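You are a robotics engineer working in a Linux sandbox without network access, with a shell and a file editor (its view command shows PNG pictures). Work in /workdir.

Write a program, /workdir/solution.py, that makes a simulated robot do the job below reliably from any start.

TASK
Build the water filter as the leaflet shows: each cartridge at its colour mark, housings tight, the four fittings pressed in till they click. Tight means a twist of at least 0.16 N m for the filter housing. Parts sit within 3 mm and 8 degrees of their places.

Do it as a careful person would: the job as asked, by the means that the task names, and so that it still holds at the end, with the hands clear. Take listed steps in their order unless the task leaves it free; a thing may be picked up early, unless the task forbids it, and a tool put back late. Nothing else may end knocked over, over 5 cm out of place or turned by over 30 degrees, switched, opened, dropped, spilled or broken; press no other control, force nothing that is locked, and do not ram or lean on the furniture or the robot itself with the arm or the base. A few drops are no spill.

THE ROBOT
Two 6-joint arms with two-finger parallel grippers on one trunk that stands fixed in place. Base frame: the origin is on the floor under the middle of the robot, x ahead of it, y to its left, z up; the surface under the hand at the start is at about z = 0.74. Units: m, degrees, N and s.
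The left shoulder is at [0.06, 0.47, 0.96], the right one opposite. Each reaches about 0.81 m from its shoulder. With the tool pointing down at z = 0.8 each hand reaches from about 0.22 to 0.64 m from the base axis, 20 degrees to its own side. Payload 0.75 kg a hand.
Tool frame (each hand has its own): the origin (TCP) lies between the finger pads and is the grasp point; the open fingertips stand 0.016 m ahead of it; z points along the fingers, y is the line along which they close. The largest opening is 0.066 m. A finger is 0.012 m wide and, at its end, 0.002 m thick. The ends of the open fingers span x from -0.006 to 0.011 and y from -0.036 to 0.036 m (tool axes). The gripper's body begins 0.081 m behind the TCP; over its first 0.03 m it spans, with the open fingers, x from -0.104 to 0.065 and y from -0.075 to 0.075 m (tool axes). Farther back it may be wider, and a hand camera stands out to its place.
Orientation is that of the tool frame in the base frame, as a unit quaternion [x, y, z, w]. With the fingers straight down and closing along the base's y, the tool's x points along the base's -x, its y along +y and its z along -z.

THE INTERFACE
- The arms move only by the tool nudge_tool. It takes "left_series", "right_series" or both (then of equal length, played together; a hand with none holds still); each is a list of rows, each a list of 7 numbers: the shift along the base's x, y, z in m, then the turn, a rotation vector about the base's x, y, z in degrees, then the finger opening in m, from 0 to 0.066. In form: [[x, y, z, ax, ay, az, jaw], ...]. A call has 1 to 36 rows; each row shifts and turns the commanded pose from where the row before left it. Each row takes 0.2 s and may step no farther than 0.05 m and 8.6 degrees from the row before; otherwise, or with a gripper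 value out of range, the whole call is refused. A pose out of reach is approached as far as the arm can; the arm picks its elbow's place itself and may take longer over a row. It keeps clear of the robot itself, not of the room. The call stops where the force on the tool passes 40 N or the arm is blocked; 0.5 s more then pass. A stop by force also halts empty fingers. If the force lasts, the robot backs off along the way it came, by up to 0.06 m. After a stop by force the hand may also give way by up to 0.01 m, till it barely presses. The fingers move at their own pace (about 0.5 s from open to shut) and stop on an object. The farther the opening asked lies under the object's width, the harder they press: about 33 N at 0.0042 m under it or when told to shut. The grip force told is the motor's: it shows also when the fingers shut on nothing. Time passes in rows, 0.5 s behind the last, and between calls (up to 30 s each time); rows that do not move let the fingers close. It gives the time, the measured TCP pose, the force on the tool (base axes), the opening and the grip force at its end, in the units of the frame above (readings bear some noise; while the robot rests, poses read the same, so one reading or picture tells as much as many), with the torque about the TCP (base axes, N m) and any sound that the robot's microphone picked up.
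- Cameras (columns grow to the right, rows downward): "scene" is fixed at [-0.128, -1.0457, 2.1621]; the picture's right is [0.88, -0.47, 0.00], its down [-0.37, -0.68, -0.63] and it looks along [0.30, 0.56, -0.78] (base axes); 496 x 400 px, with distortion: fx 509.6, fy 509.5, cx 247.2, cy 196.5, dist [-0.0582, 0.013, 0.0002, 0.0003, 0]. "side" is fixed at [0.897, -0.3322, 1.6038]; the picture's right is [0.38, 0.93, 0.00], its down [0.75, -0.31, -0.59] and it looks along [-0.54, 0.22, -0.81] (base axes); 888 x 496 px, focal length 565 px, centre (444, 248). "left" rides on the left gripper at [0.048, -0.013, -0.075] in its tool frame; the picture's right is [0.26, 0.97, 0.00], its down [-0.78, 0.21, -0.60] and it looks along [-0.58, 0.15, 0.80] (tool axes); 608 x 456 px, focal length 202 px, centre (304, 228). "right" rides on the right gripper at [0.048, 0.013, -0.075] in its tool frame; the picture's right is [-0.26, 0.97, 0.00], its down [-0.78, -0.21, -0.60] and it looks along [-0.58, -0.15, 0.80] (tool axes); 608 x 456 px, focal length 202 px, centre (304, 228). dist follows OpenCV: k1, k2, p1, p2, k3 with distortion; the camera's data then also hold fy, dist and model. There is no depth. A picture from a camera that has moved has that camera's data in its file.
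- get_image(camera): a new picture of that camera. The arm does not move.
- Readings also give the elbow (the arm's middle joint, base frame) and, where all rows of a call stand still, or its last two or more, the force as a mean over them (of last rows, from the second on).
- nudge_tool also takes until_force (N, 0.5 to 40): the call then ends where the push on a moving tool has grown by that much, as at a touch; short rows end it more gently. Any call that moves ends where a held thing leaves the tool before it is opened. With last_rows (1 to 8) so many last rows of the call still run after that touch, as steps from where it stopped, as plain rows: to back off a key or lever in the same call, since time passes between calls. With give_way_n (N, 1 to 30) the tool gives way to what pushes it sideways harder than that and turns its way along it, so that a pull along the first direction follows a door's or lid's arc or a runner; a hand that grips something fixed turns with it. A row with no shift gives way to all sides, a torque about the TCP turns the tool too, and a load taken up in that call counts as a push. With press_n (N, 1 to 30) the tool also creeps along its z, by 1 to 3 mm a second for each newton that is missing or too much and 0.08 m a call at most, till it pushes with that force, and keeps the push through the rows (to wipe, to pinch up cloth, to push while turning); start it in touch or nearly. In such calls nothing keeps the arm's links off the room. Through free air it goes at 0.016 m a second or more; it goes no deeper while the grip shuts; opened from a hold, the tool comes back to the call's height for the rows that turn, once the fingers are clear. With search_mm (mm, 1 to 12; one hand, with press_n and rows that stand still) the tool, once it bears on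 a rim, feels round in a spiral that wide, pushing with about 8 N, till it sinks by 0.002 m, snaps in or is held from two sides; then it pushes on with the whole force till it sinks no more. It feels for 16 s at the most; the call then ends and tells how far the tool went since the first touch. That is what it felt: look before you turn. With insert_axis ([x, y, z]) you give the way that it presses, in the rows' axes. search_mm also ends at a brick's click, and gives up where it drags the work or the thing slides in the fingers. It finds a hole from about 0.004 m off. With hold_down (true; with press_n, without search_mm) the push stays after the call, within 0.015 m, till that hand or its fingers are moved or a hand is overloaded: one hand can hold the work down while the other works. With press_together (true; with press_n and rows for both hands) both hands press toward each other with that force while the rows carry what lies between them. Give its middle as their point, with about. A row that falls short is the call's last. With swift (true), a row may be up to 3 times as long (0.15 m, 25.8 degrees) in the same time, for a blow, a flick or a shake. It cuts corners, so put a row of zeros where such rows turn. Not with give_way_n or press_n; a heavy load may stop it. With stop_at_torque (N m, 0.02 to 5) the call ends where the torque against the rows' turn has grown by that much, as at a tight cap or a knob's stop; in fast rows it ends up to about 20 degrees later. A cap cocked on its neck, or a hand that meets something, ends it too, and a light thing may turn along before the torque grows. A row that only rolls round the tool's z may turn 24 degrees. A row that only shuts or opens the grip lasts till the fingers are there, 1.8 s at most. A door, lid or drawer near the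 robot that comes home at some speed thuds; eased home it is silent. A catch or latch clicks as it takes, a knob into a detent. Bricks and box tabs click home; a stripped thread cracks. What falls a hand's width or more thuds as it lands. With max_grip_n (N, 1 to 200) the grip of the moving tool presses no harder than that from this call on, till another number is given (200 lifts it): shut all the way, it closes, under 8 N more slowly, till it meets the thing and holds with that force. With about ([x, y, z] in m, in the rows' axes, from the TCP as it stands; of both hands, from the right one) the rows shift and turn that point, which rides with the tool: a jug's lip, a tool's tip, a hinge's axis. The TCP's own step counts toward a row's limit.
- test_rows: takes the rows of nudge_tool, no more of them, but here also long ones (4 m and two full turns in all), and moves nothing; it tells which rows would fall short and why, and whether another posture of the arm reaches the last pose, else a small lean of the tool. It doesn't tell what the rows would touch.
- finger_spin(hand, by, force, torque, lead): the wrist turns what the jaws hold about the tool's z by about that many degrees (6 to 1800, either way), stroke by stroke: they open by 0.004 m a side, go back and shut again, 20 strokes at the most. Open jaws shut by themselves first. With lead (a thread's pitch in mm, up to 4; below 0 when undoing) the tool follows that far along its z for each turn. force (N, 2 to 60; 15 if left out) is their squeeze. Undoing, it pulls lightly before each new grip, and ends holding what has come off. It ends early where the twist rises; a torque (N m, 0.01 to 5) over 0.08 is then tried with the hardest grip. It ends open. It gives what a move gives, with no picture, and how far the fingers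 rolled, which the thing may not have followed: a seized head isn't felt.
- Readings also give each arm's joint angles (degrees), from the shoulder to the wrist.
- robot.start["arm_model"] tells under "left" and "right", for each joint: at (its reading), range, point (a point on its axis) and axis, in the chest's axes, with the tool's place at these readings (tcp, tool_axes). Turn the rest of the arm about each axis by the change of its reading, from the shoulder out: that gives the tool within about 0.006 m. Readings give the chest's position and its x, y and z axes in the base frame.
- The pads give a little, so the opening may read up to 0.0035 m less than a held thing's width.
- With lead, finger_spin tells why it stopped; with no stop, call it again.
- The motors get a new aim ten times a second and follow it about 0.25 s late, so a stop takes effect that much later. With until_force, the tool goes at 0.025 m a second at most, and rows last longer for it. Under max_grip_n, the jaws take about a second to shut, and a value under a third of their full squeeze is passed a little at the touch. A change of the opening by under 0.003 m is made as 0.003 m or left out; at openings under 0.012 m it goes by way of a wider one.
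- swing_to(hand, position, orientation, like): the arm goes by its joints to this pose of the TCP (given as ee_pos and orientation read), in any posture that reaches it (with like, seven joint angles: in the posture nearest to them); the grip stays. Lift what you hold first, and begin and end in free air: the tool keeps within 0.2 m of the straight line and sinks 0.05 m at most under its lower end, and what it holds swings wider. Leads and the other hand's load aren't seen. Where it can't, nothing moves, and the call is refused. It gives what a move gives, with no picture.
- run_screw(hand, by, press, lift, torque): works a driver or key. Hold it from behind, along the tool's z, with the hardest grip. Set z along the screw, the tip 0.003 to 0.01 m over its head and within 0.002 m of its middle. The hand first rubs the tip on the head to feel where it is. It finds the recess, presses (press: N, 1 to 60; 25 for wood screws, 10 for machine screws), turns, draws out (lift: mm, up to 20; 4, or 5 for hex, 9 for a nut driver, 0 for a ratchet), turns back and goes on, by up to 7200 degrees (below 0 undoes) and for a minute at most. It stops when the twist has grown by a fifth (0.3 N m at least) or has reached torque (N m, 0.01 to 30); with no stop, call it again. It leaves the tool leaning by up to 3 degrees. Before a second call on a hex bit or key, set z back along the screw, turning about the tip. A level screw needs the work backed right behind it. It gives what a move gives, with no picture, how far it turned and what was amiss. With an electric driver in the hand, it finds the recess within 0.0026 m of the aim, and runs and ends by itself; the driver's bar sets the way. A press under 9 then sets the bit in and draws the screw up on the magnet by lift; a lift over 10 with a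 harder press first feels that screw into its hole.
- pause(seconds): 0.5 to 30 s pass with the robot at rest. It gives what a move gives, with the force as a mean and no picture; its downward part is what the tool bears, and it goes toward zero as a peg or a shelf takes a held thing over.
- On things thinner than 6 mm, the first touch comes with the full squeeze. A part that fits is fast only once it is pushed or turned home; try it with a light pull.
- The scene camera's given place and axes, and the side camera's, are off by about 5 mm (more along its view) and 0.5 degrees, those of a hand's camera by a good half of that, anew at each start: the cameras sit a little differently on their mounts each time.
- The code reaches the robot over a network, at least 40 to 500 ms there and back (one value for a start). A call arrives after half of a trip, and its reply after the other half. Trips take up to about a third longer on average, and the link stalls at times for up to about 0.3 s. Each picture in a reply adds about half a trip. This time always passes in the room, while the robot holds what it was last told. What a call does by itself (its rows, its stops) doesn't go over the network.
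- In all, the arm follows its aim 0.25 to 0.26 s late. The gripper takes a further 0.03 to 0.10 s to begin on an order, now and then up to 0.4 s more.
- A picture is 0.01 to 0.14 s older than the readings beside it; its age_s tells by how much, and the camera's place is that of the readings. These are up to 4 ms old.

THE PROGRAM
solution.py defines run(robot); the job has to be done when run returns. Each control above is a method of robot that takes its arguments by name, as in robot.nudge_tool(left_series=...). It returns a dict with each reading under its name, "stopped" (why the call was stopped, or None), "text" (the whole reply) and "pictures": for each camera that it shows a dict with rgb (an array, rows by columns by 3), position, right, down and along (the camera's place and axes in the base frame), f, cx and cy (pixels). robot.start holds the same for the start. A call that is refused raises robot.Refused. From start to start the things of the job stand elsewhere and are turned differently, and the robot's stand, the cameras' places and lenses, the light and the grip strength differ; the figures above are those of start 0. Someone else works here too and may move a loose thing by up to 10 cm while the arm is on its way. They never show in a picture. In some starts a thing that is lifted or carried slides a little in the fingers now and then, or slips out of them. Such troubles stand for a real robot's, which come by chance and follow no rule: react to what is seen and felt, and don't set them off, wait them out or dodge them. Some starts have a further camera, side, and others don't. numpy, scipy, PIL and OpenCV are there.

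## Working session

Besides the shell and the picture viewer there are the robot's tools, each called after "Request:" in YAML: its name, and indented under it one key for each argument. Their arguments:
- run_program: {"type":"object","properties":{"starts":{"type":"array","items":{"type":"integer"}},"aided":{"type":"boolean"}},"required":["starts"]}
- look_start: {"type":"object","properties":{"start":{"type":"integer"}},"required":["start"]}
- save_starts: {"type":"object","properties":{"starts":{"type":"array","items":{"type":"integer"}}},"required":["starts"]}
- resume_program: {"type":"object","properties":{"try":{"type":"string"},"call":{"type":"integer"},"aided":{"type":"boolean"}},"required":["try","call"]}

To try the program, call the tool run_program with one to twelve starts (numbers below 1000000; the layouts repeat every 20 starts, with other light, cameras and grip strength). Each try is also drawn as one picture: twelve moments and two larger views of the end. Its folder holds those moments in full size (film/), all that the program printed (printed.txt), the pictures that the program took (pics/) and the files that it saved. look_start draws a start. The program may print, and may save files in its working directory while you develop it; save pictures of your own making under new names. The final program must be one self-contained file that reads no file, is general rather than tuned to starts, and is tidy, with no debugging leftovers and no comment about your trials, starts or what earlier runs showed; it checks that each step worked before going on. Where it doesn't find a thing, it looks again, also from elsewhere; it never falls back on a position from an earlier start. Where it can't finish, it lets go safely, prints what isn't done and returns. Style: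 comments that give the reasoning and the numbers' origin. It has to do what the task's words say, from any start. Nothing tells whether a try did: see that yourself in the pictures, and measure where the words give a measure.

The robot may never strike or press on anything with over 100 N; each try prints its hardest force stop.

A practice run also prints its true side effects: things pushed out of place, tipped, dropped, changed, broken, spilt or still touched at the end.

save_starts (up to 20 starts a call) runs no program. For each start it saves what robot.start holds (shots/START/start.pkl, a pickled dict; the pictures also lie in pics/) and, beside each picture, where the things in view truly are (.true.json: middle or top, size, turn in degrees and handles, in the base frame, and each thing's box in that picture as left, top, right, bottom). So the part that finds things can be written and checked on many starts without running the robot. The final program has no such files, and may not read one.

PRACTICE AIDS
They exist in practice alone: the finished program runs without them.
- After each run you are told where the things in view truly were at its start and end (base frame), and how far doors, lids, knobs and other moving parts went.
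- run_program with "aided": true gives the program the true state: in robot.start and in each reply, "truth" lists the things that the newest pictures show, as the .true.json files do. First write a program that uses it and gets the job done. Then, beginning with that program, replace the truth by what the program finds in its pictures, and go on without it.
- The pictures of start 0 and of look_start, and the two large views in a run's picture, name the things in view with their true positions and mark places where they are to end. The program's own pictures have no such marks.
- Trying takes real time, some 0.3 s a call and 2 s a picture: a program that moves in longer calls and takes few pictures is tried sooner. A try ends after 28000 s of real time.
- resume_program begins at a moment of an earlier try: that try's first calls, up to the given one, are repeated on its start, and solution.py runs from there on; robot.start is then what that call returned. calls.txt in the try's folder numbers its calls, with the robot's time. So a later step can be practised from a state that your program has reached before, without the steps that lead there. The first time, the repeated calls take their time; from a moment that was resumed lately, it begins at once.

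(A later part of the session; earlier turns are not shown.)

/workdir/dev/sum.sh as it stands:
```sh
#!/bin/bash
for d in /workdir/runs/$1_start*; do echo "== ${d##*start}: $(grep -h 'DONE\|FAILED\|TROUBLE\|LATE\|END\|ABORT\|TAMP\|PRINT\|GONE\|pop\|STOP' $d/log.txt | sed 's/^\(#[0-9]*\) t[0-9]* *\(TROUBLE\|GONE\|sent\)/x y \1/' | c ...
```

Request:
run_program:
  starts: [61,62,63,64,68,70,72,73,74,76,77,78]
  aided: true

```text
start 61: the program ran to its end; ended at 1885 s after 747 calls; force stops 0; side effects: none; picture: runs/032_start61/film.png
truly, at the start (base frame, m): housing seal middle [0.321, 0.198, 0.765], turned -90.0 degrees; white sediment cartridge middle [0.408, 0.399, 0.793], turned -90.0 degrees; blue end plug middle [0.328, 0.259, 0.763], turned -14.0 degrees; housing seal middle [0.321, 0.11, 0.765], turned -90.0 degrees; black carbon cartridge middle [0.408, 0.473, 0.793], turned -90.0 degrees; blue end plug middle [0.628, 0.369, 0.752], turned 168.0 degrees; housing seal middle [0.321, 0.022, 0.765], turned -90.0 degrees; orange scale cartridge middle [0.392, 0.289, 0.793], turned 79.0 degrees; blue end plug middle [0.452, 0.308, 0.763], turned -161.0 degrees; filter housing middle [0.511, 0.335, 0.8], turned -90.0 degrees; filter housing middle [0.556, 0.437, 0.777], turned -98.0 degrees; filter housing middle [0.628, -0.297, 0.768], turned 124.0 degrees; chrome spout middle [0.511, -0.23, 0.822], turned -90.0 degrees; black handwheel middle [0.399, 0.024, 0.761], turned -86.0 degrees; inlet elbow middle [0.349, -0.156, 0.759], turned 124.0 degrees; flow meter middle [0.564, -0.094, 0.769], turned -60.0 degrees
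truly, at the end (base frame, m): housing seal middle [0.502, 0.23, 0.787], turned -84.0 degrees; white sediment cartridge middle [0.502, 0.23, 0.829], turned -108.0 degrees; blue end plug middle [0.504, 0.143, 0.871], turned 4.0 degrees; housing seal middle [0.506, 0.056, 0.787], turned 101.0 degrees; black carbon cartridge middle [0.504, 0.143, 0.829], turned -159.0 degrees; blue end plug middle [0.506, 0.056, 0.871], turned -13.0 degrees; housing seal middle [0.504, 0.143, 0.787], turned -128.0 degrees; orange scale cartridge middle [0.506, 0.056, 0.829], turned 28.0 degrees; blue end plug middle [0.502, 0.23, 0.871], turned 70.0 degrees; filter housing middle [0.504, 0.143, 0.84], turned -57.0 degrees; filter housing middle [0.556, 0.437, 0.777], turned -98.0 degrees; filter housing middle [0.628, -0.297, 0.768], turned 124.0 degrees; chrome spout middle [0.512, -0.23, 0.822], turned -89.0 degrees; black handwheel middle [0.399, 0.024, 0.761], turned -86.0 degrees; inlet elbow middle [0.349, -0.156, 0.759], turned 123.0 degrees; flow meter middle [0.564, -0.094, 0.769], turned -60.0 degrees
Stopped: the housing is not to be found.
Not done: housing, housing, handwheel, elbow, meter, spout

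start 62: the program ran to its end; ended at 1168 s after 424 calls; force stops 0; side effects: none; picture: runs/032_start62/film.png
truly, at the start (base frame, m): housing seal middle [0.321, 0.148, 0.765], turned -90.0 degrees; white sediment cartridge middle [0.44, 0.374, 0.793], turned -171.0 degrees; blue end plug middle [0.363, 0.207, 0.763], turned 105.0 degrees; housing seal middle [0.321, 0.06, 0.765], turned -90.0 degrees; black carbon cartridge middle [0.41, 0.538, 0.758], turned 0.0 degrees; blue end plug middle [0.636, 0.415, 0.752], turned -7.0 degrees; housing seal middle [0.321, -0.028, 0.765], turned -90.0 degrees; orange scale cartridge middle [0.408, 0.275, 0.793], turned -90.0 degrees; blue end plug middle [0.308, 0.346, 0.762], turned 22.0 degrees; filter housing middle [0.511, 0.285, 0.8], turned -90.0 degrees; filter housing middle [0.511, 0.385, 0.8], turned -90.0 degrees; filter housing middle [0.535, -0.163, 0.779], turned 48.0 degrees; chrome spout middle [0.511, -0.28, 0.822], turned -90.0 degrees; black handwheel middle [0.425, -0.249, 0.761], turned -24.0 degrees; inlet elbow middle [0.38, -0.034, 0.759], turned -171.0 degrees; flow meter middle [0.363, -0.088, 0.769], turned -8.0 degrees
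truly, at the end (base frame, m): housing seal middle [0.5, 0.081, 0.787], turned 86.0 degrees; white sediment cartridge middle [0.44, 0.374, 0.793], turned -171.0 degrees; blue end plug middle [0.363, 0.207, 0.763], turned 105.0 degrees; housing seal middle [0.507, 0.168, 0.787], turned 82.0 degrees; black carbon cartridge middle [0.41, 0.538, 0.758], turned 0.0 degrees; blue end plug middle [0.636, 0.415, 0.752], turned -7.0 degrees; housing seal middle [0.493, -0.004, 0.787], turned -163.0 degrees; orange scale cartridge middle [0.408, 0.275, 0.793], turned -90.0 degrees; blue end plug middle [0.308, 0.346, 0.762], turned 22.0 degrees; filter housing middle [0.511, 0.285, 0.8], turned -90.0 degrees; filter housing middle [0.511, 0.385, 0.8], turned -90.0 degrees; filter housing middle [0.524, -0.176, 0.779], turned -121.0 degrees; chrome spout middle [0.511, -0.28, 0.822], turned -90.0 degrees; black handwheel middle [0.425, -0.249, 0.761], turned -24.0 degrees; inlet elbow middle [0.38, -0.034, 0.759], turned -171.0 degrees; flow meter middle [0.363, -0.088, 0.769], turned -8.0 degrees
Stopped: the seal does not come with the hand.
Not done: orange cartridge, plug, plug, plug, housing, housing, housing, black cartridge, seal, white cartridge, handwheel, elbow, meter, spout

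start 63: the program ran to its end; ended at 1561 s after 607 calls; force stops 0; side effects: none; picture: runs/032_start63/film.png
truly, at the start (base frame, m): housing seal middle [0.421, -0.002, 0.765], turned -90.0 degrees; white sediment cartridge middle [0.507, 0.183, 0.793], turned -52.0 degrees; blue end plug middle [0.445, 0.161, 0.763], turned 156.0 degrees; housing seal middle [0.421, -0.09, 0.765], turned -90.0 degrees; black carbon cartridge middle [0.528, 0.276, 0.793], turned 28.0 degrees; blue end plug middle [0.496, 0.043, 0.763], turned -154.0 degrees; housing seal middle [0.421, -0.178, 0.765], turned -90.0 degrees; orange scale cartridge middle [0.389, 0.122, 0.793], turned 115.0 degrees; blue end plug middle [0.399, 0.216, 0.763], turned 118.0 degrees; filter housing middle [0.611, 0.135, 0.8], turned -90.0 degrees; filter housing middle [0.613, 0.231, 0.779], turned 36.0 degrees; filter housing middle [0.722, -0.319, 0.768], turned 28.0 degrees; chrome spout middle [0.611, -0.43, 0.822], turned -90.0 degrees; black handwheel middle [0.559, -0.392, 0.761], turned -35.0 degrees; inlet elbow middle [0.504, -0.073, 0.759], turned -157.0 degrees; flow meter middle [0.482, -0.14, 0.769], turned -9.0 degrees
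truly, at the end (base frame, m): housing seal middle [0.609, 0.026, 0.787], turned -116.0 degrees; white sediment cartridge middle [0.609, 0.026, 0.829], turned -14.0 degrees; blue end plug middle [0.608, -0.147, 0.871], turned 105.0 degrees; housing seal middle [0.608, -0.147, 0.787], turned -114.0 degrees; black carbon cartridge middle [0.609, -0.061, 0.829], turned -26.0 degrees; blue end plug middle [0.608, -0.061, 0.871], turned -172.0 degrees; housing seal middle [0.608, -0.06, 0.787], turned -52.0 degrees; orange scale cartridge middle [0.608, -0.147, 0.829], turned 85.0 degrees; blue end plug middle [0.609, 0.026, 0.871], turned 27.0 degrees; filter housing middle [0.608, -0.147, 0.84], turned -78.0 degrees; filter housing middle [0.609, 0.027, 0.84], turned 173.0 degrees; filter housing middle [0.609, -0.06, 0.84], turned -6.0 degrees; chrome spout middle [0.622, -0.251, 0.856], turned -89.0 degrees; black handwheel middle [0.56, -0.22, 0.801], turned -2.0 degrees; inlet elbow middle [0.541, -0.016, 0.804], turned -90.0 degrees; flow meter middle [0.548, -0.104, 0.801], turned -89.0 degrees
The filter is built.

start 64: the program ran to its end; ended at 1199 s after 463 calls; force stops 0; side effects: none; picture: runs/032_start64/film.png
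truly, at the start (base frame, m): housing seal middle [0.321, 0.148, 0.765], turned -90.0 degrees; white sediment cartridge middle [0.408, 0.349, 0.793], turned -90.0 degrees; blue end plug middle [0.289, 0.311, 0.763], turned -5.0 degrees; housing seal middle [0.321, 0.06, 0.765], turned -90.0 degrees; black carbon cartridge middle [0.381, 0.459, 0.793], turned 53.0 degrees; blue end plug middle [0.373, 0.399, 0.763], turned 21.0 degrees; housing seal middle [0.321, -0.028, 0.765], turned -90.0 degrees; orange scale cartridge middle [0.387, 0.29, 0.793], turned 155.0 degrees; blue end plug middle [0.447, 0.409, 0.763], turned -148.0 degrees; filter housing middle [0.493, 0.323, 0.779], turned 61.0 degrees; filter housing middle [0.564, 0.367, 0.777], turned -89.0 degrees; filter housing middle [0.455, -0.237, 0.778], turned -53.0 degrees; chrome spout middle [0.511, -0.28, 0.822], turned -90.0 degrees; black handwheel middle [0.397, 0.087, 0.761], turned 124.0 degrees; inlet elbow middle [0.446, -0.155, 0.759], turned 72.0 degrees; flow meter middle [0.366, -0.321, 0.769], turned -142.0 degrees
truly, at the end (base frame, m): housing seal middle [0.509, 0.088, 0.787], turned -152.0 degrees; white sediment cartridge middle [0.508, 0.175, 0.829], turned -68.0 degrees; blue end plug middle [0.509, 0.001, 0.871], turned 108.0 degrees; housing seal middle [0.508, 0.175, 0.787], turned 90.0 degrees; black carbon cartridge middle [0.509, 0.088, 0.829], turned 62.0 degrees; blue end plug middle [0.509, 0.088, 0.871], turned -125.0 degrees; housing seal middle [0.51, 0.001, 0.787], turned -146.0 degrees; orange scale cartridge middle [0.51, 0.001, 0.829], turned 56.0 degrees; blue end plug middle [0.508, 0.175, 0.871], turned 178.0 degrees; filter housing middle [0.509, 0.088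, 0.84], turned -135.0 degrees; filter housing middle [0.509, 0.175, 0.84], turned 110.0 degrees; filter housing middle [0.51, 0.001, 0.84], turned -139.0 degrees; chrome spout middle [0.525, -0.102, 0.856], turned -89.0 degrees; black handwheel middle [0.462, -0.072, 0.801], turned 88.0 degrees; inlet elbow middle [0.44, 0.132, 0.804], turned -89.0 degrees; flow meter middle [0.45, 0.044, 0.801], turned -89.0 degrees
The filter is built.

start 68: the program ran to its end; ended at 601 s after 235 calls; force stops 0; side effects: none; picture: runs/032_start68/film.png
truly, at the start (base frame, m): housing seal middle [0.321, 0.098, 0.765], turned -90.0 degrees; white sediment cartridge middle [0.445, 0.26, 0.793], turned -160.0 degrees; blue end plug middle [0.387, 0.258, 0.763], turned -177.0 degrees; housing seal middle [0.321, 0.01, 0.765], turned -90.0 degrees; black carbon cartridge middle [0.388, 0.397, 0.793], turned 149.0 degrees; blue end plug middle [0.453, 0.328, 0.763], turned -177.0 degrees; housing seal middle [0.321, -0.078, 0.765], turned -90.0 degrees; orange scale cartridge middle [0.389, 0.142, 0.793], turned -21.0 degrees; blue end plug middle [0.381, 0.213, 0.763], turned -121.0 degrees; filter housing middle [0.537, 0.229, 0.778], turned -40.0 degrees; filter housing middle [0.529, 0.36, 0.779], turned 33.0 degrees; filter housing middle [0.484, -0.239, 0.779], turned -26.0 degrees; chrome spout middle [0.511, -0.33, 0.822], turned -90.0 degrees; black handwheel middle [0.326, -0.334, 0.761], turned 11.0 degrees; inlet elbow middle [0.411, -0.347, 0.759], turned 9.0 degrees; flow meter middle [0.581, -0.228, 0.758], turned -8.0 degrees
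truly, at the end (base frame, m): housing seal middle [0.509, 0.04, 0.787], turned 99.0 degrees; white sediment cartridge middle [0.445, 0.26, 0.793], turned -160.0 degrees; blue end plug middle [0.387, 0.258, 0.763], turned -177.0 degrees; housing seal middle [0.321, 0.01, 0.765], turned -90.0 degrees; black carbon cartridge middle [0.388, 0.397, 0.793], turned 149.0 degrees; blue end plug middle [0.453, 0.328, 0.763], turned -177.0 degrees; housing seal middle [0.509, 0.127, 0.801], turned 54.0 degrees; orange scale cartridge middle [0.389, 0.142, 0.793], turned -21.0 degrees; blue end plug middle [0.381, 0.213, 0.763], turned -121.0 degrees; filter housing middle [0.531, 0.236, 0.779], turned 123.0 degrees; filter housing middle [0.529, 0.36, 0.779], turned 33.0 degrees; filter housing middle [0.484, -0.239, 0.779], turned -26.0 degrees; chrome spout middle [0.511, -0.33, 0.822], turned -90.0 degrees; black handwheel middle [0.326, -0.334, 0.761], turned 11.0 degrees; inlet elbow middle [0.411, -0.347, 0.759], turned 9.0 degrees; flow meter middle [0.581, -0.228, 0.758], turned -8.0 degrees
Stopped: the seal does not come with the hand.
Not done: orange cartridge, plug, plug, plug, housing, housing, housing, black cartridge, seal, seal, white cartridge, handwheel, elbow, meter, spout

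start 70: the program ran to its end; ended at 1787 s after 657 calls; force stops 1, the hardest at 62 N; side effects: none; picture: runs/032_start70/film.png
truly, at the start (base frame, m): housing seal middle [0.321, -0.002, 0.765], turned -90.0 degrees; white sediment cartridge middle [0.383, 0.202, 0.793], turned 91.0 degrees; blue end plug middle [0.357, 0.138, 0.763], turned -34.0 degrees; housing seal middle [0.321, -0.09, 0.765], turned -90.0 degrees; black carbon cartridge middle [0.362, 0.308, 0.793], turned 149.0 degrees; blue end plug middle [0.309, 0.189, 0.763], turned -157.0 degrees; housing seal middle [0.321, -0.178, 0.765], turned -90.0 degrees; orange scale cartridge middle [0.385, 0.043, 0.793], turned 178.0 degrees; blue end plug middle [0.297, 0.255, 0.763], turned -138.0 degrees; filter housing middle [0.555, 0.183, 0.778], turned 44.0 degrees; filter housing middle [0.547, 0.264, 0.778], turned 86.0 degrees; filter housing middle [0.51, -0.318, 0.779], turned -6.0 degrees; chrome spout middle [0.511, -0.43, 0.822], turned -90.0 degrees; black handwheel middle [0.343, -0.328, 0.761], turned 68.0 degrees; inlet elbow middle [0.447, -0.376, 0.759], turned 146.0 degrees; flow meter middle [0.326, -0.256, 0.769], turned 71.0 degrees
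truly, at the end (base frame, m): housing seal middle [0.506, 0.025, 0.787], turned -111.0 degrees; white sediment cartridge middle [0.506, 0.025, 0.829], turned 29.0 degrees; blue end plug middle [0.506, -0.062, 0.871], turned -55.0 degrees; housing seal middle [0.506, -0.148, 0.787], turned 97.0 degrees; black carbon cartridge middle [0.506, -0.062, 0.829], turned 69.0 degrees; blue end plug middle [0.506, -0.149, 0.871], turned -160.0 degrees; housing seal middle [0.506, -0.062, 0.787], turned -145.0 degrees; orange scale cartridge middle [0.506, -0.149, 0.829], turned 157.0 degrees; blue end plug middle [0.506, 0.025, 0.871], turned -7.0 degrees; filter housing middle [0.507, 0.025, 0.84], turned 99.0 degrees; filter housing middle [0.506, -0.149, 0.84], turned 56.0 degrees; filter housing middle [0.506, -0.062, 0.84], turned -153.0 degrees; chrome spout middle [0.554, -0.217, 0.77], turned -89.0 degrees; black handwheel middle [0.338, -0.328, 0.761], turned 68.0 degrees; inlet elbow middle [0.438, -0.018, 0.804], turned -90.0 degrees; flow meter middle [0.446, -0.106, 0.801], turned -90.0 degrees

start 72: the program ran to its end; ended at 1233 s after 474 calls; force stops 0; side effects: none; picture: runs/032_start72/film.png
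truly, at the start (base frame, m): housing seal middle [0.321, 0.048, 0.765], turned -90.0 degrees; white sediment cartridge middle [0.411, 0.269, 0.793], turned 22.0 degrees; blue end plug middle [0.351, 0.131, 0.763], turned 59.0 degrees; housing seal middle [0.321, -0.04, 0.765], turned -90.0 degrees; black carbon cartridge middle [0.343, 0.357, 0.793], turned 11.0 degrees; blue end plug middle [0.592, 0.22, 0.753], turned 90.0 degrees; housing seal middle [0.321, -0.128, 0.765], turned -90.0 degrees; orange scale cartridge middle [0.408, 0.175, 0.793], turned -90.0 degrees; blue end plug middle [0.353, 0.288, 0.763], turned 80.0 degrees; filter housing middle [0.511, 0.185, 0.8], turned -90.0 degrees; filter housing middle [0.511, 0.285, 0.8], turned -90.0 degrees; filter housing middle [0.552, -0.275, 0.778], turned 101.0 degrees; chrome spout middle [0.511, -0.38, 0.822], turned -90.0 degrees; black handwheel middle [0.38, -0.248, 0.761], turned 165.0 degrees; inlet elbow middle [0.435, -0.274, 0.759], turned 141.0 degrees; flow meter middle [0.447, -0.333, 0.769], turned 165.0 degrees
truly, at the end (base frame, m): housing seal middle [0.51, 0.074, 0.787], turned 87.0 degrees; white sediment cartridge middle [0.51, 0.074, 0.829], turned 38.0 degrees; blue end plug middle [0.509, -0.013, 0.871], turned 14.0 degrees; housing seal middle [0.507, -0.099, 0.787], turned 133.0 degrees; black carbon cartridge middle [0.509, -0.013, 0.829], turned 64.0 degrees; blue end plug middle [0.508, -0.1, 0.871], turned 54.0 degrees; housing seal middle [0.508, -0.012, 0.787], turned -142.0 degrees; orange scale cartridge middle [0.508, -0.1, 0.829], turned -59.0 degrees; blue end plug middle [0.51, 0.074, 0.871], turned -114.0 degrees; filter housing middle [0.509, -0.013, 0.84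], turned -151.0 degrees; filter housing middle [0.51, 0.074, 0.84], turned -104.0 degrees; filter housing middle [0.508, -0.1, 0.84], turned -177.0 degrees; chrome spout middle [0.522, -0.203, 0.856], turned -87.0 degrees; black handwheel middle [0.459, -0.172, 0.801], turned -21.0 degrees; inlet elbow middle [0.441, 0.032, 0.804], turned -91.0 degrees; flow meter middle [0.448, -0.056, 0.801], turned -95.0 degrees
The filter is built.

start 73: the program ran to its end; ended at 357 s after 129 calls; force stops 0; side effects: none; picture: runs/032_start73/film.png
truly, at the start (base frame, m): housing seal middle [0.371, 0.198, 0.765], turned -90.0 degrees; white sediment cartridge middle [0.427, 0.408, 0.793], turned -99.0 degrees; blue end plug middle [0.432, 0.274, 0.763], turned 102.0 degrees; housing seal middle [0.371, 0.11, 0.765], turned -90.0 degrees; black carbon cartridge middle [0.348, 0.487, 0.793], turned 11.0 degrees; blue end plug middle [0.677, 0.4, 0.752], turned 171.0 degrees; housing seal middle [0.371, 0.022, 0.765], turned -90.0 degrees; orange scale cartridge middle [0.382, 0.328, 0.793], turned -100.0 degrees; blue end plug middle [0.363, 0.406, 0.763], turned 75.0 degrees; filter housing middle [0.552, 0.343, 0.779], turned -20.0 degrees; filter housing middle [0.561, 0.435, 0.8], turned -90.0 degrees; filter housing middle [0.561, -0.115, 0.8], turned -90.0 degrees; chrome spout middle [0.561, -0.23, 0.822], turned -90.0 degrees; black handwheel middle [0.35, -0.069, 0.761], turned 9.0 degrees; inlet elbow middle [0.503, -0.268, 0.759], turned -90.0 degrees; flow meter middle [0.476, -0.18, 0.769], turned 179.0 degrees
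truly, at the end (base frame, m): housing seal middle [0.56, 0.138, 0.787], turned -120.0 degrees; white sediment cartridge middle [0.427, 0.408, 0.793], turned -99.0 degrees; blue end plug middle [0.432, 0.274, 0.763], turned 102.0 degrees; housing seal middle [0.56, 0.225, 0.787], turned 134.0 degrees; black carbon cartridge middle [0.494, 0.451, 0.77], turned 79.0 degrees; blue end plug middle [0.677, 0.4, 0.752], turned 171.0 degrees; housing seal middle [0.56, 0.051, 0.787], turned -72.0 degrees; orange scale cartridge middle [0.382, 0.328, 0.793], turned -100.0 degrees; blue end plug middle [0.363, 0.406, 0.763], turned 75.0 degrees; filter housing middle [0.552, 0.343, 0.779], turned -20.0 degrees; filter housing middle [0.562, 0.435, 0.8], turned -90.0 degrees; filter housing middle [0.561, -0.115, 0.8], turned -90.0 degrees; chrome spout middle [0.561, -0.23, 0.822], turned -90.0 degrees; black handwheel middle [0.35, -0.069, 0.761], turned 9.0 degrees; inlet elbow middle [0.503, -0.268, 0.759], turned -89.0 degrees; flow meter middle [0.476, -0.18, 0.769], turned 179.0 degrees
Stopped: no place to put down the black cartridge.
Not done: orange cartridge, plug, plug, plug, housing, housing, housing, black cartridge, white cartridge, handwheel, elbow, meter, spout

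start 74: the program ran to its end; ended at 1241 s after 468 calls; force stops 0; side effects: none; picture: runs/032_start74/film.png
truly, at the start (base frame, m): housing seal middle [0.371, 0.098, 0.765], turned -90.0 degrees; white sediment cartridge middle [0.442, 0.298, 0.793], turned 163.0 degrees; blue end plug middle [0.411, 0.208, 0.763], turned -81.0 degrees; housing seal middle [0.371, 0.01, 0.765], turned -90.0 degrees; black carbon cartridge middle [0.493, 0.489, 0.758], turned 1.0 degrees; blue end plug middle [0.455, 0.353, 0.763], turned -175.0 degrees; housing seal middle [0.371, -0.078, 0.765], turned -90.0 degrees; orange scale cartridge middle [0.458, 0.225, 0.793], turned -90.0 degrees; blue end plug middle [0.542, 0.324, 0.763], turned -116.0 degrees; filter housing middle [0.523, 0.228, 0.779], turned 177.0 degrees; filter housing middle [0.644, 0.287, 0.774], turned 51.0 degrees; filter housing middle [0.574, -0.237, 0.779], turned -77.0 degrees; chrome spout middle [0.561, -0.33, 0.822], turned -90.0 degrees; black handwheel middle [0.432, -0.006, 0.761], turned -103.0 degrees; inlet elbow middle [0.495, -0.298, 0.759], turned 179.0 degrees; flow meter middle [0.346, -0.264, 0.769], turned 12.0 degrees
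truly, at the end (base frame, m): housing seal middle [0.56, 0.037, 0.787], turned -160.0 degrees; white sediment cartridge middle [0.56, 0.124, 0.829], turned -168.0 degrees; blue end plug middle [0.56, -0.05, 0.871], turned -121.0 degrees; housing seal middle [0.56, -0.05, 0.787], turned -131.0 degrees; black carbon cartridge middle [0.56, 0.037, 0.829], turned -31.0 degrees; blue end plug middle [0.56, 0.124, 0.871], turned -68.0 degrees; housing seal middle [0.56, 0.123, 0.787], turned -136.0 degrees; orange scale cartridge middle [0.56, -0.05, 0.829], turned -66.0 degrees; blue end plug middle [0.56, 0.037, 0.871], turned -85.0 degrees; filter housing middle [0.561, 0.037, 0.84], turned 174.0 degrees; filter housing middle [0.561, 0.124, 0.84], turned 119.0 degrees; filter housing middle [0.56, -0.05, 0.84], turned -154.0 degrees; chrome spout middle [0.575, -0.154, 0.856], turned -90.0 degrees; black handwheel middle [0.512, -0.123, 0.801], turned -109.0 degrees; inlet elbow middle [0.492, 0.081, 0.804], turned -92.0 degrees; flow meter middle [0.5, -0.007, 0.801], turned -92.0 degrees
The filter is built.

start 76: the program ran to its end; ended at 1818 s after 589 calls; force stops 0; side effects: none; picture: runs/032_start76/film.png
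truly, at the start (base frame, m): housing seal middle [0.371, 0.148, 0.765], turned -90.0 degrees; white sediment cartridge middle [0.476, 0.332, 0.793], turned -179.0 degrees; blue end plug middle [0.43, 0.188, 0.763], turned -31.0 degrees; housing seal middle [0.371, 0.06, 0.765], turned -90.0 degrees; black carbon cartridge middle [0.402, 0.467, 0.793], turned -108.0 degrees; blue end plug middle [0.636, 0.297, 0.751], turned -167.0 degrees; housing seal middle [0.371, -0.028, 0.765], turned -90.0 degrees; orange scale cartridge middle [0.39, 0.286, 0.793], turned 170.0 degrees; blue end plug middle [0.385, 0.368, 0.763], turned -146.0 degrees; filter housing middle [0.561, 0.285, 0.8], turned -90.0 degrees; filter housing middle [0.537, 0.392, 0.779], turned -37.0 degrees; filter housing middle [0.526, -0.224, 0.779], turned -13.0 degrees; chrome spout middle [0.561, -0.28, 0.822], turned -90.0 degrees; black handwheel middle [0.444, 0.048, 0.761], turned -33.0 degrees; inlet elbow middle [0.376, -0.227, 0.759], turned 11.0 degrees; flow meter middle [0.683, -0.211, 0.758], turned -171.0 degrees
truly, at the end (base frame, m): housing seal middle [0.557, 0.091, 0.787], turned -144.0 degrees; white sediment cartridge middle [0.555, 0.178, 0.829], turned 149.0 degrees; blue end plug middle [0.557, 0.091, 0.871], turned -19.0 degrees; housing seal middle [0.556, 0.178, 0.787], turned -98.0 degrees; black carbon cartridge middle [0.557, 0.091, 0.829], turned -110.0 degrees; blue end plug middle [0.559, 0.004, 0.871], turned -155.0 degrees; housing seal middle [0.559, 0.004, 0.787], turned -139.0 degrees; orange scale cartridge middle [0.559, 0.004, 0.829], turned 106.0 degrees; blue end plug middle [0.555, 0.178, 0.871], turned 98.0 degrees; filter housing middle [0.558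, 0.091, 0.84], turned -88.0 degrees; filter housing middle [0.556, 0.178, 0.84], turned 59.0 degrees; filter housing middle [0.559, 0.004, 0.84], turned -102.0 degrees; chrome spout middle [0.575, -0.099, 0.856], turned -89.0 degrees; black handwheel middle [0.444, 0.049, 0.761], turned -33.0 degrees; inlet elbow middle [0.488, 0.133, 0.804], turned -88.0 degrees; flow meter middle [0.498, 0.046, 0.801], turned -92.0 degrees

start 77: the program ran to its end; ended at 1719 s after 599 calls; force stops 0; side effects: none; picture: runs/032_start77/film.png
truly, at the start (base frame, m): housing seal middle [0.421, 0.198, 0.765], turned -90.0 degrees; white sediment cartridge middle [0.502, 0.384, 0.793], turned 144.0 degrees; blue end plug middle [0.359, 0.361, 0.753], turned -87.0 degrees; housing seal middle [0.421, 0.11, 0.765], turned -90.0 degrees; black carbon cartridge middle [0.453, 0.592, 0.758], turned 3.0 degrees; blue end plug middle [0.387, 0.258, 0.763], turned 102.0 degrees; housing seal middle [0.421, 0.022, 0.765], turned -90.0 degrees; orange scale cartridge middle [0.475, 0.283, 0.793], turned 139.0 degrees; blue end plug middle [0.508, 0.444, 0.763], turned 114.0 degrees; filter housing middle [0.611, 0.335, 0.8], turned -90.0 degrees; filter housing middle [0.588, 0.429, 0.779], turned -40.0 degrees; filter housing middle [0.529, -0.152, 0.779], turned 43.0 degrees; chrome spout middle [0.611, -0.23, 0.822], turned -90.0 degrees; black handwheel middle [0.501, -0.262, 0.761], turned -94.0 degrees; inlet elbow middle [0.675, -0.2, 0.755], turned 18.0 degrees; flow meter middle [0.679, -0.157, 0.758], turned 84.0 degrees
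truly, at the end (base frame, m): housing seal middle [0.599, 0.141, 0.787], turned -113.0 degrees; white sediment cartridge middle [0.604, 0.227, 0.829], turned 131.0 degrees; blue end plug middle [0.594, 0.054, 0.871], turned 119.0 degrees; housing seal middle [0.604, 0.227, 0.787], turned -93.0 degrees; black carbon cartridge middle [0.599, 0.14, 0.829], turned -106.0 degrees; blue end plug middle [0.604, 0.227, 0.871], turned -6.0 degrees; housing seal middle [0.594, 0.054, 0.787], turned -43.0 degrees; orange scale cartridge middle [0.594, 0.054, 0.829], turned 78.0 degrees; blue end plug middle [0.598, 0.141, 0.871], turned 74.0 degrees; filter housing middle [0.599, 0.141, 0.84], turned -51.0 degrees; filter housing middle [0.604, 0.228, 0.84], turned 101.0 degrees; filter housing middle [0.594, 0.054, 0.84], turned 153.0 degrees; chrome spout middle [0.653, 0.039, 0.776], turned 108.0 degrees; black handwheel middle [0.499, -0.262, 0.761], turned -94.0 degrees; inlet elbow middle [0.533, 0.188, 0.804], turned -92.0 degrees; flow meter middle [0.465, -0.18, 0.769], turned -50.0 degrees

start 78: the program ran to its end; ended at 1616 s after 636 calls; force stops 0; side effects: none; picture: runs/032_start78/film.png
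truly, at the start (base frame, m): housing seal middle [0.421, 0.048, 0.765], turned -90.0 degrees; white sediment cartridge middle [0.508, 0.249, 0.793], turned -90.0 degrees; blue end plug middle [0.444, 0.257, 0.763], turned -35.0 degrees; housing seal middle [0.421, -0.04, 0.765], turned -90.0 degrees; black carbon cartridge middle [0.433, 0.355, 0.793], turned 163.0 degrees; blue end plug middle [0.652, 0.295, 0.763], turned -29.0 degrees; housing seal middle [0.421, -0.128, 0.765], turned -90.0 degrees; orange scale cartridge middle [0.49, 0.164, 0.793], turned 168.0 degrees; blue end plug middle [0.391, 0.215, 0.763], turned -122.0 degrees; filter housing middle [0.645, 0.182, 0.778], turned 63.0 degrees; filter housing middle [0.593, 0.289, 0.779], turned 34.0 degrees; filter housing middle [0.607, -0.27, 0.779], turned 15.0 degrees; chrome spout middle [0.611, -0.38, 0.822], turned -90.0 degrees; black handwheel middle [0.507, -0.408, 0.761], turned 32.0 degrees; inlet elbow middle [0.492, 0.051, 0.759], turned 137.0 degrees; flow meter middle [0.667, -0.342, 0.769], turned -164.0 degrees
truly, at the end (base frame, m): housing seal middle [0.608, 0.075, 0.787], turned -83.0 degrees; white sediment cartridge middle [0.608, 0.074, 0.829], turned -43.0 degrees; blue end plug middle [0.608, 0.074, 0.871], turned 5.0 degrees; housing seal middle [0.609, -0.099, 0.787], turned -111.0 degrees; black carbon cartridge middle [0.608, -0.012, 0.829], turned -149.0 degrees; blue end plug middle [0.609, -0.099, 0.871], turned -84.0 degrees; housing seal middle [0.608, -0.012, 0.787], turned -32.0 degrees; orange scale cartridge middle [0.609, -0.099, 0.829], turned -160.0 degrees; blue end plug middle [0.608, -0.012, 0.871], turned -100.0 degrees; filter housing middle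 [0.608, 0.075, 0.84], turned 153.0 degrees; filter housing middle [0.609, -0.012, 0.84], turned 111.0 degrees; filter housing middle [0.609, -0.099, 0.84], turned 124.0 degrees; chrome spout middle [0.615, -0.381, 0.822], turned -82.0 degrees; black handwheel middle [0.507, -0.408, 0.761], turned 32.0 degrees; inlet elbow middle [0.54, 0.031, 0.804], turned -90.0 degrees; flow meter middle [0.667, -0.342, 0.769], turned -164.0 degrees
Stopped: no free way for the arm.
Not done: handwheel, meter, spout
```

```bash
cd /workdir && ls && ls dev && dev/sum.sh 032 | cut -c1-220 | head -150
```

```text
bak
dev
pics
runs
shots
solution.py
src
start0
__pycache__
armfit.py
ba.pkl
ba.py
ba2.pkl
ba2.py
build.py
cam.py
chk.py
chk2.py
colplot.py
colstat.py
conftest.py
crops.py
detdbg.py
detshow.py
dettest.py
devx.py
dialtest.py
dims.py
dims2.py
edge.py
f.sh
fing.py
fric.py
geo.py
hull.py
hx.py
inh2.py
inhand.py
j5.py
jumps.py
kin.py
label.py
lagfit.py
lagfit2.py
lagplot.py
last
lay.py
leadfit.py
leaf.py
lib.py
mv.py
ortho.py
par
peek.py
pk.py
plantest.py
poses_cartridge.pkl
poses_elbow.pkl
poses_handwheel.pkl
poses_housing.pkl
poses_meter.pkl
poses_plug.pkl
poses_spout.pkl
raw.py
rec.py
resid.py
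sealdim.py
sealfit.py
sealin.py
sheet.py
shots.py
show.py
sliptest.py
sliptest2.py
stiff.py
stiff2.py
sub.py
sum.sh
t.py
truthworld.py
unwrap.py
wb.py
xs.py
zoom.py
== 61: #151 left arm stopped: stopped in row 5 (left hand): the held thing le T #186 seal does not sit right #207 seal does not sit right T #235 seal does not sit right T sea0:268 T sea1:44 sea2:40 bla3:30 whi4:32 ora5:2
== 62: T sea0:60 T sea1:49 T #115 seal does not sit right #128 seal does not come with the hand #159 seal does not come with the hand #212 seal does not come with the hand #263 seal does not come with the hand #318 seal 
== 63: sea0:62 sea1:44 T sea2:54 bla3:69 whi4:50 ora5:43 plu6:29 plu7:37 plu8:55 hou9:213 hou10:305 hou11:223 elb12:91 met13:39 spo14:124 han15:33 PRINT The filter is built. END cpu 125 wall 5487 
== 64: sea0:67 T sea1:50 sea2:36 bla3:38 whi4:31 ora5:34 plu6:33 plu7:28 plu8:30 hou9:174 hou10:161 hou11:202 elb12:84 met13:42 spo14:64 han15:34 PRINT The filter is built. END cpu 102 wall 4284 
== 68: T sea0:82 T #90 seal does not sit right #97 seal does not come with the hand #105 plug T-B[0.2 -0.2 -0.0] t0/0 #114 seal does not come with the hand #161 seal does not come with the hand #186 seal does not come wi
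== 70: T sea0:70 sea1:37 T sea2:50 bla3:40 whi4:27 ora5:39 plu6:29 plu7:29 plu8:34 hou9:182 hou10:280 hou11:204 #437 right arm stopped: stopped in row 30 (right hand): the force on t elb12:136 met13:45 #570 spout is not 
== 72: sea0:71 T sea1:52 T sea2:57 bla3:39 whi4:27 ora5:36 plu6:25 plu7:35 plu8:54 hou9:196 hou10:160 hou11:163 elb12:96 met13:36 spo14:58 han15:37 PRINT The filter is built. END cpu 110 wall 4504 
== 73: sea0:68 sea1:41 sea2:43 #99 left arm stopped: stopped in row 7 (left hand): the held thing lef #112 no way to carry black cartridge to its place #113 no place to put down black cartridge #114 no place to put down 
== 74: sea0:62 sea1:45 sea2:40 bla3:39 whi4:28 ora5:35 plu6:27 plu7:26 plu8:33 hou9:195 hou10:169 hou11:208 elb12:108 met13:43 spo14:62 han15:30 PRINT The filter is built. END cpu 104 wall 4501 
== 76: sea0:74 sea1:38 T sea2:64 bla3:43 whi4:37 #129 housing T-B[28.3 -10.3 0.0] t0/0 y-90/34 ora5:152 plu6:40 plu7:39 #212 no room to grasp plug plu8:92 hou9:206 hou10:200 hou11:278 elb12:87 #485 meter does not come wi
== 77: sea0:46 sea1:36 T #102 seal does not sit right #129 seal does not sit right T sea2:221 bla3:45 whi4:36 ora5:52 plu6:34 plu7:39 #277 plug does not sit right plu8:128 hou9:193 hou10:175 hou11:250 #475 no room to gra
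== 78: T sea0:85 T sea1:59 T sea2:56 bla3:39 whi4:37 ora5:66 plu6:100 plu7:30 plu8:91 hou9:308 hou10:233 hou11:211 elb12:176 #622 no free way for arm #624 no free way for arm #626 no free way for arm #628 no free way for
```

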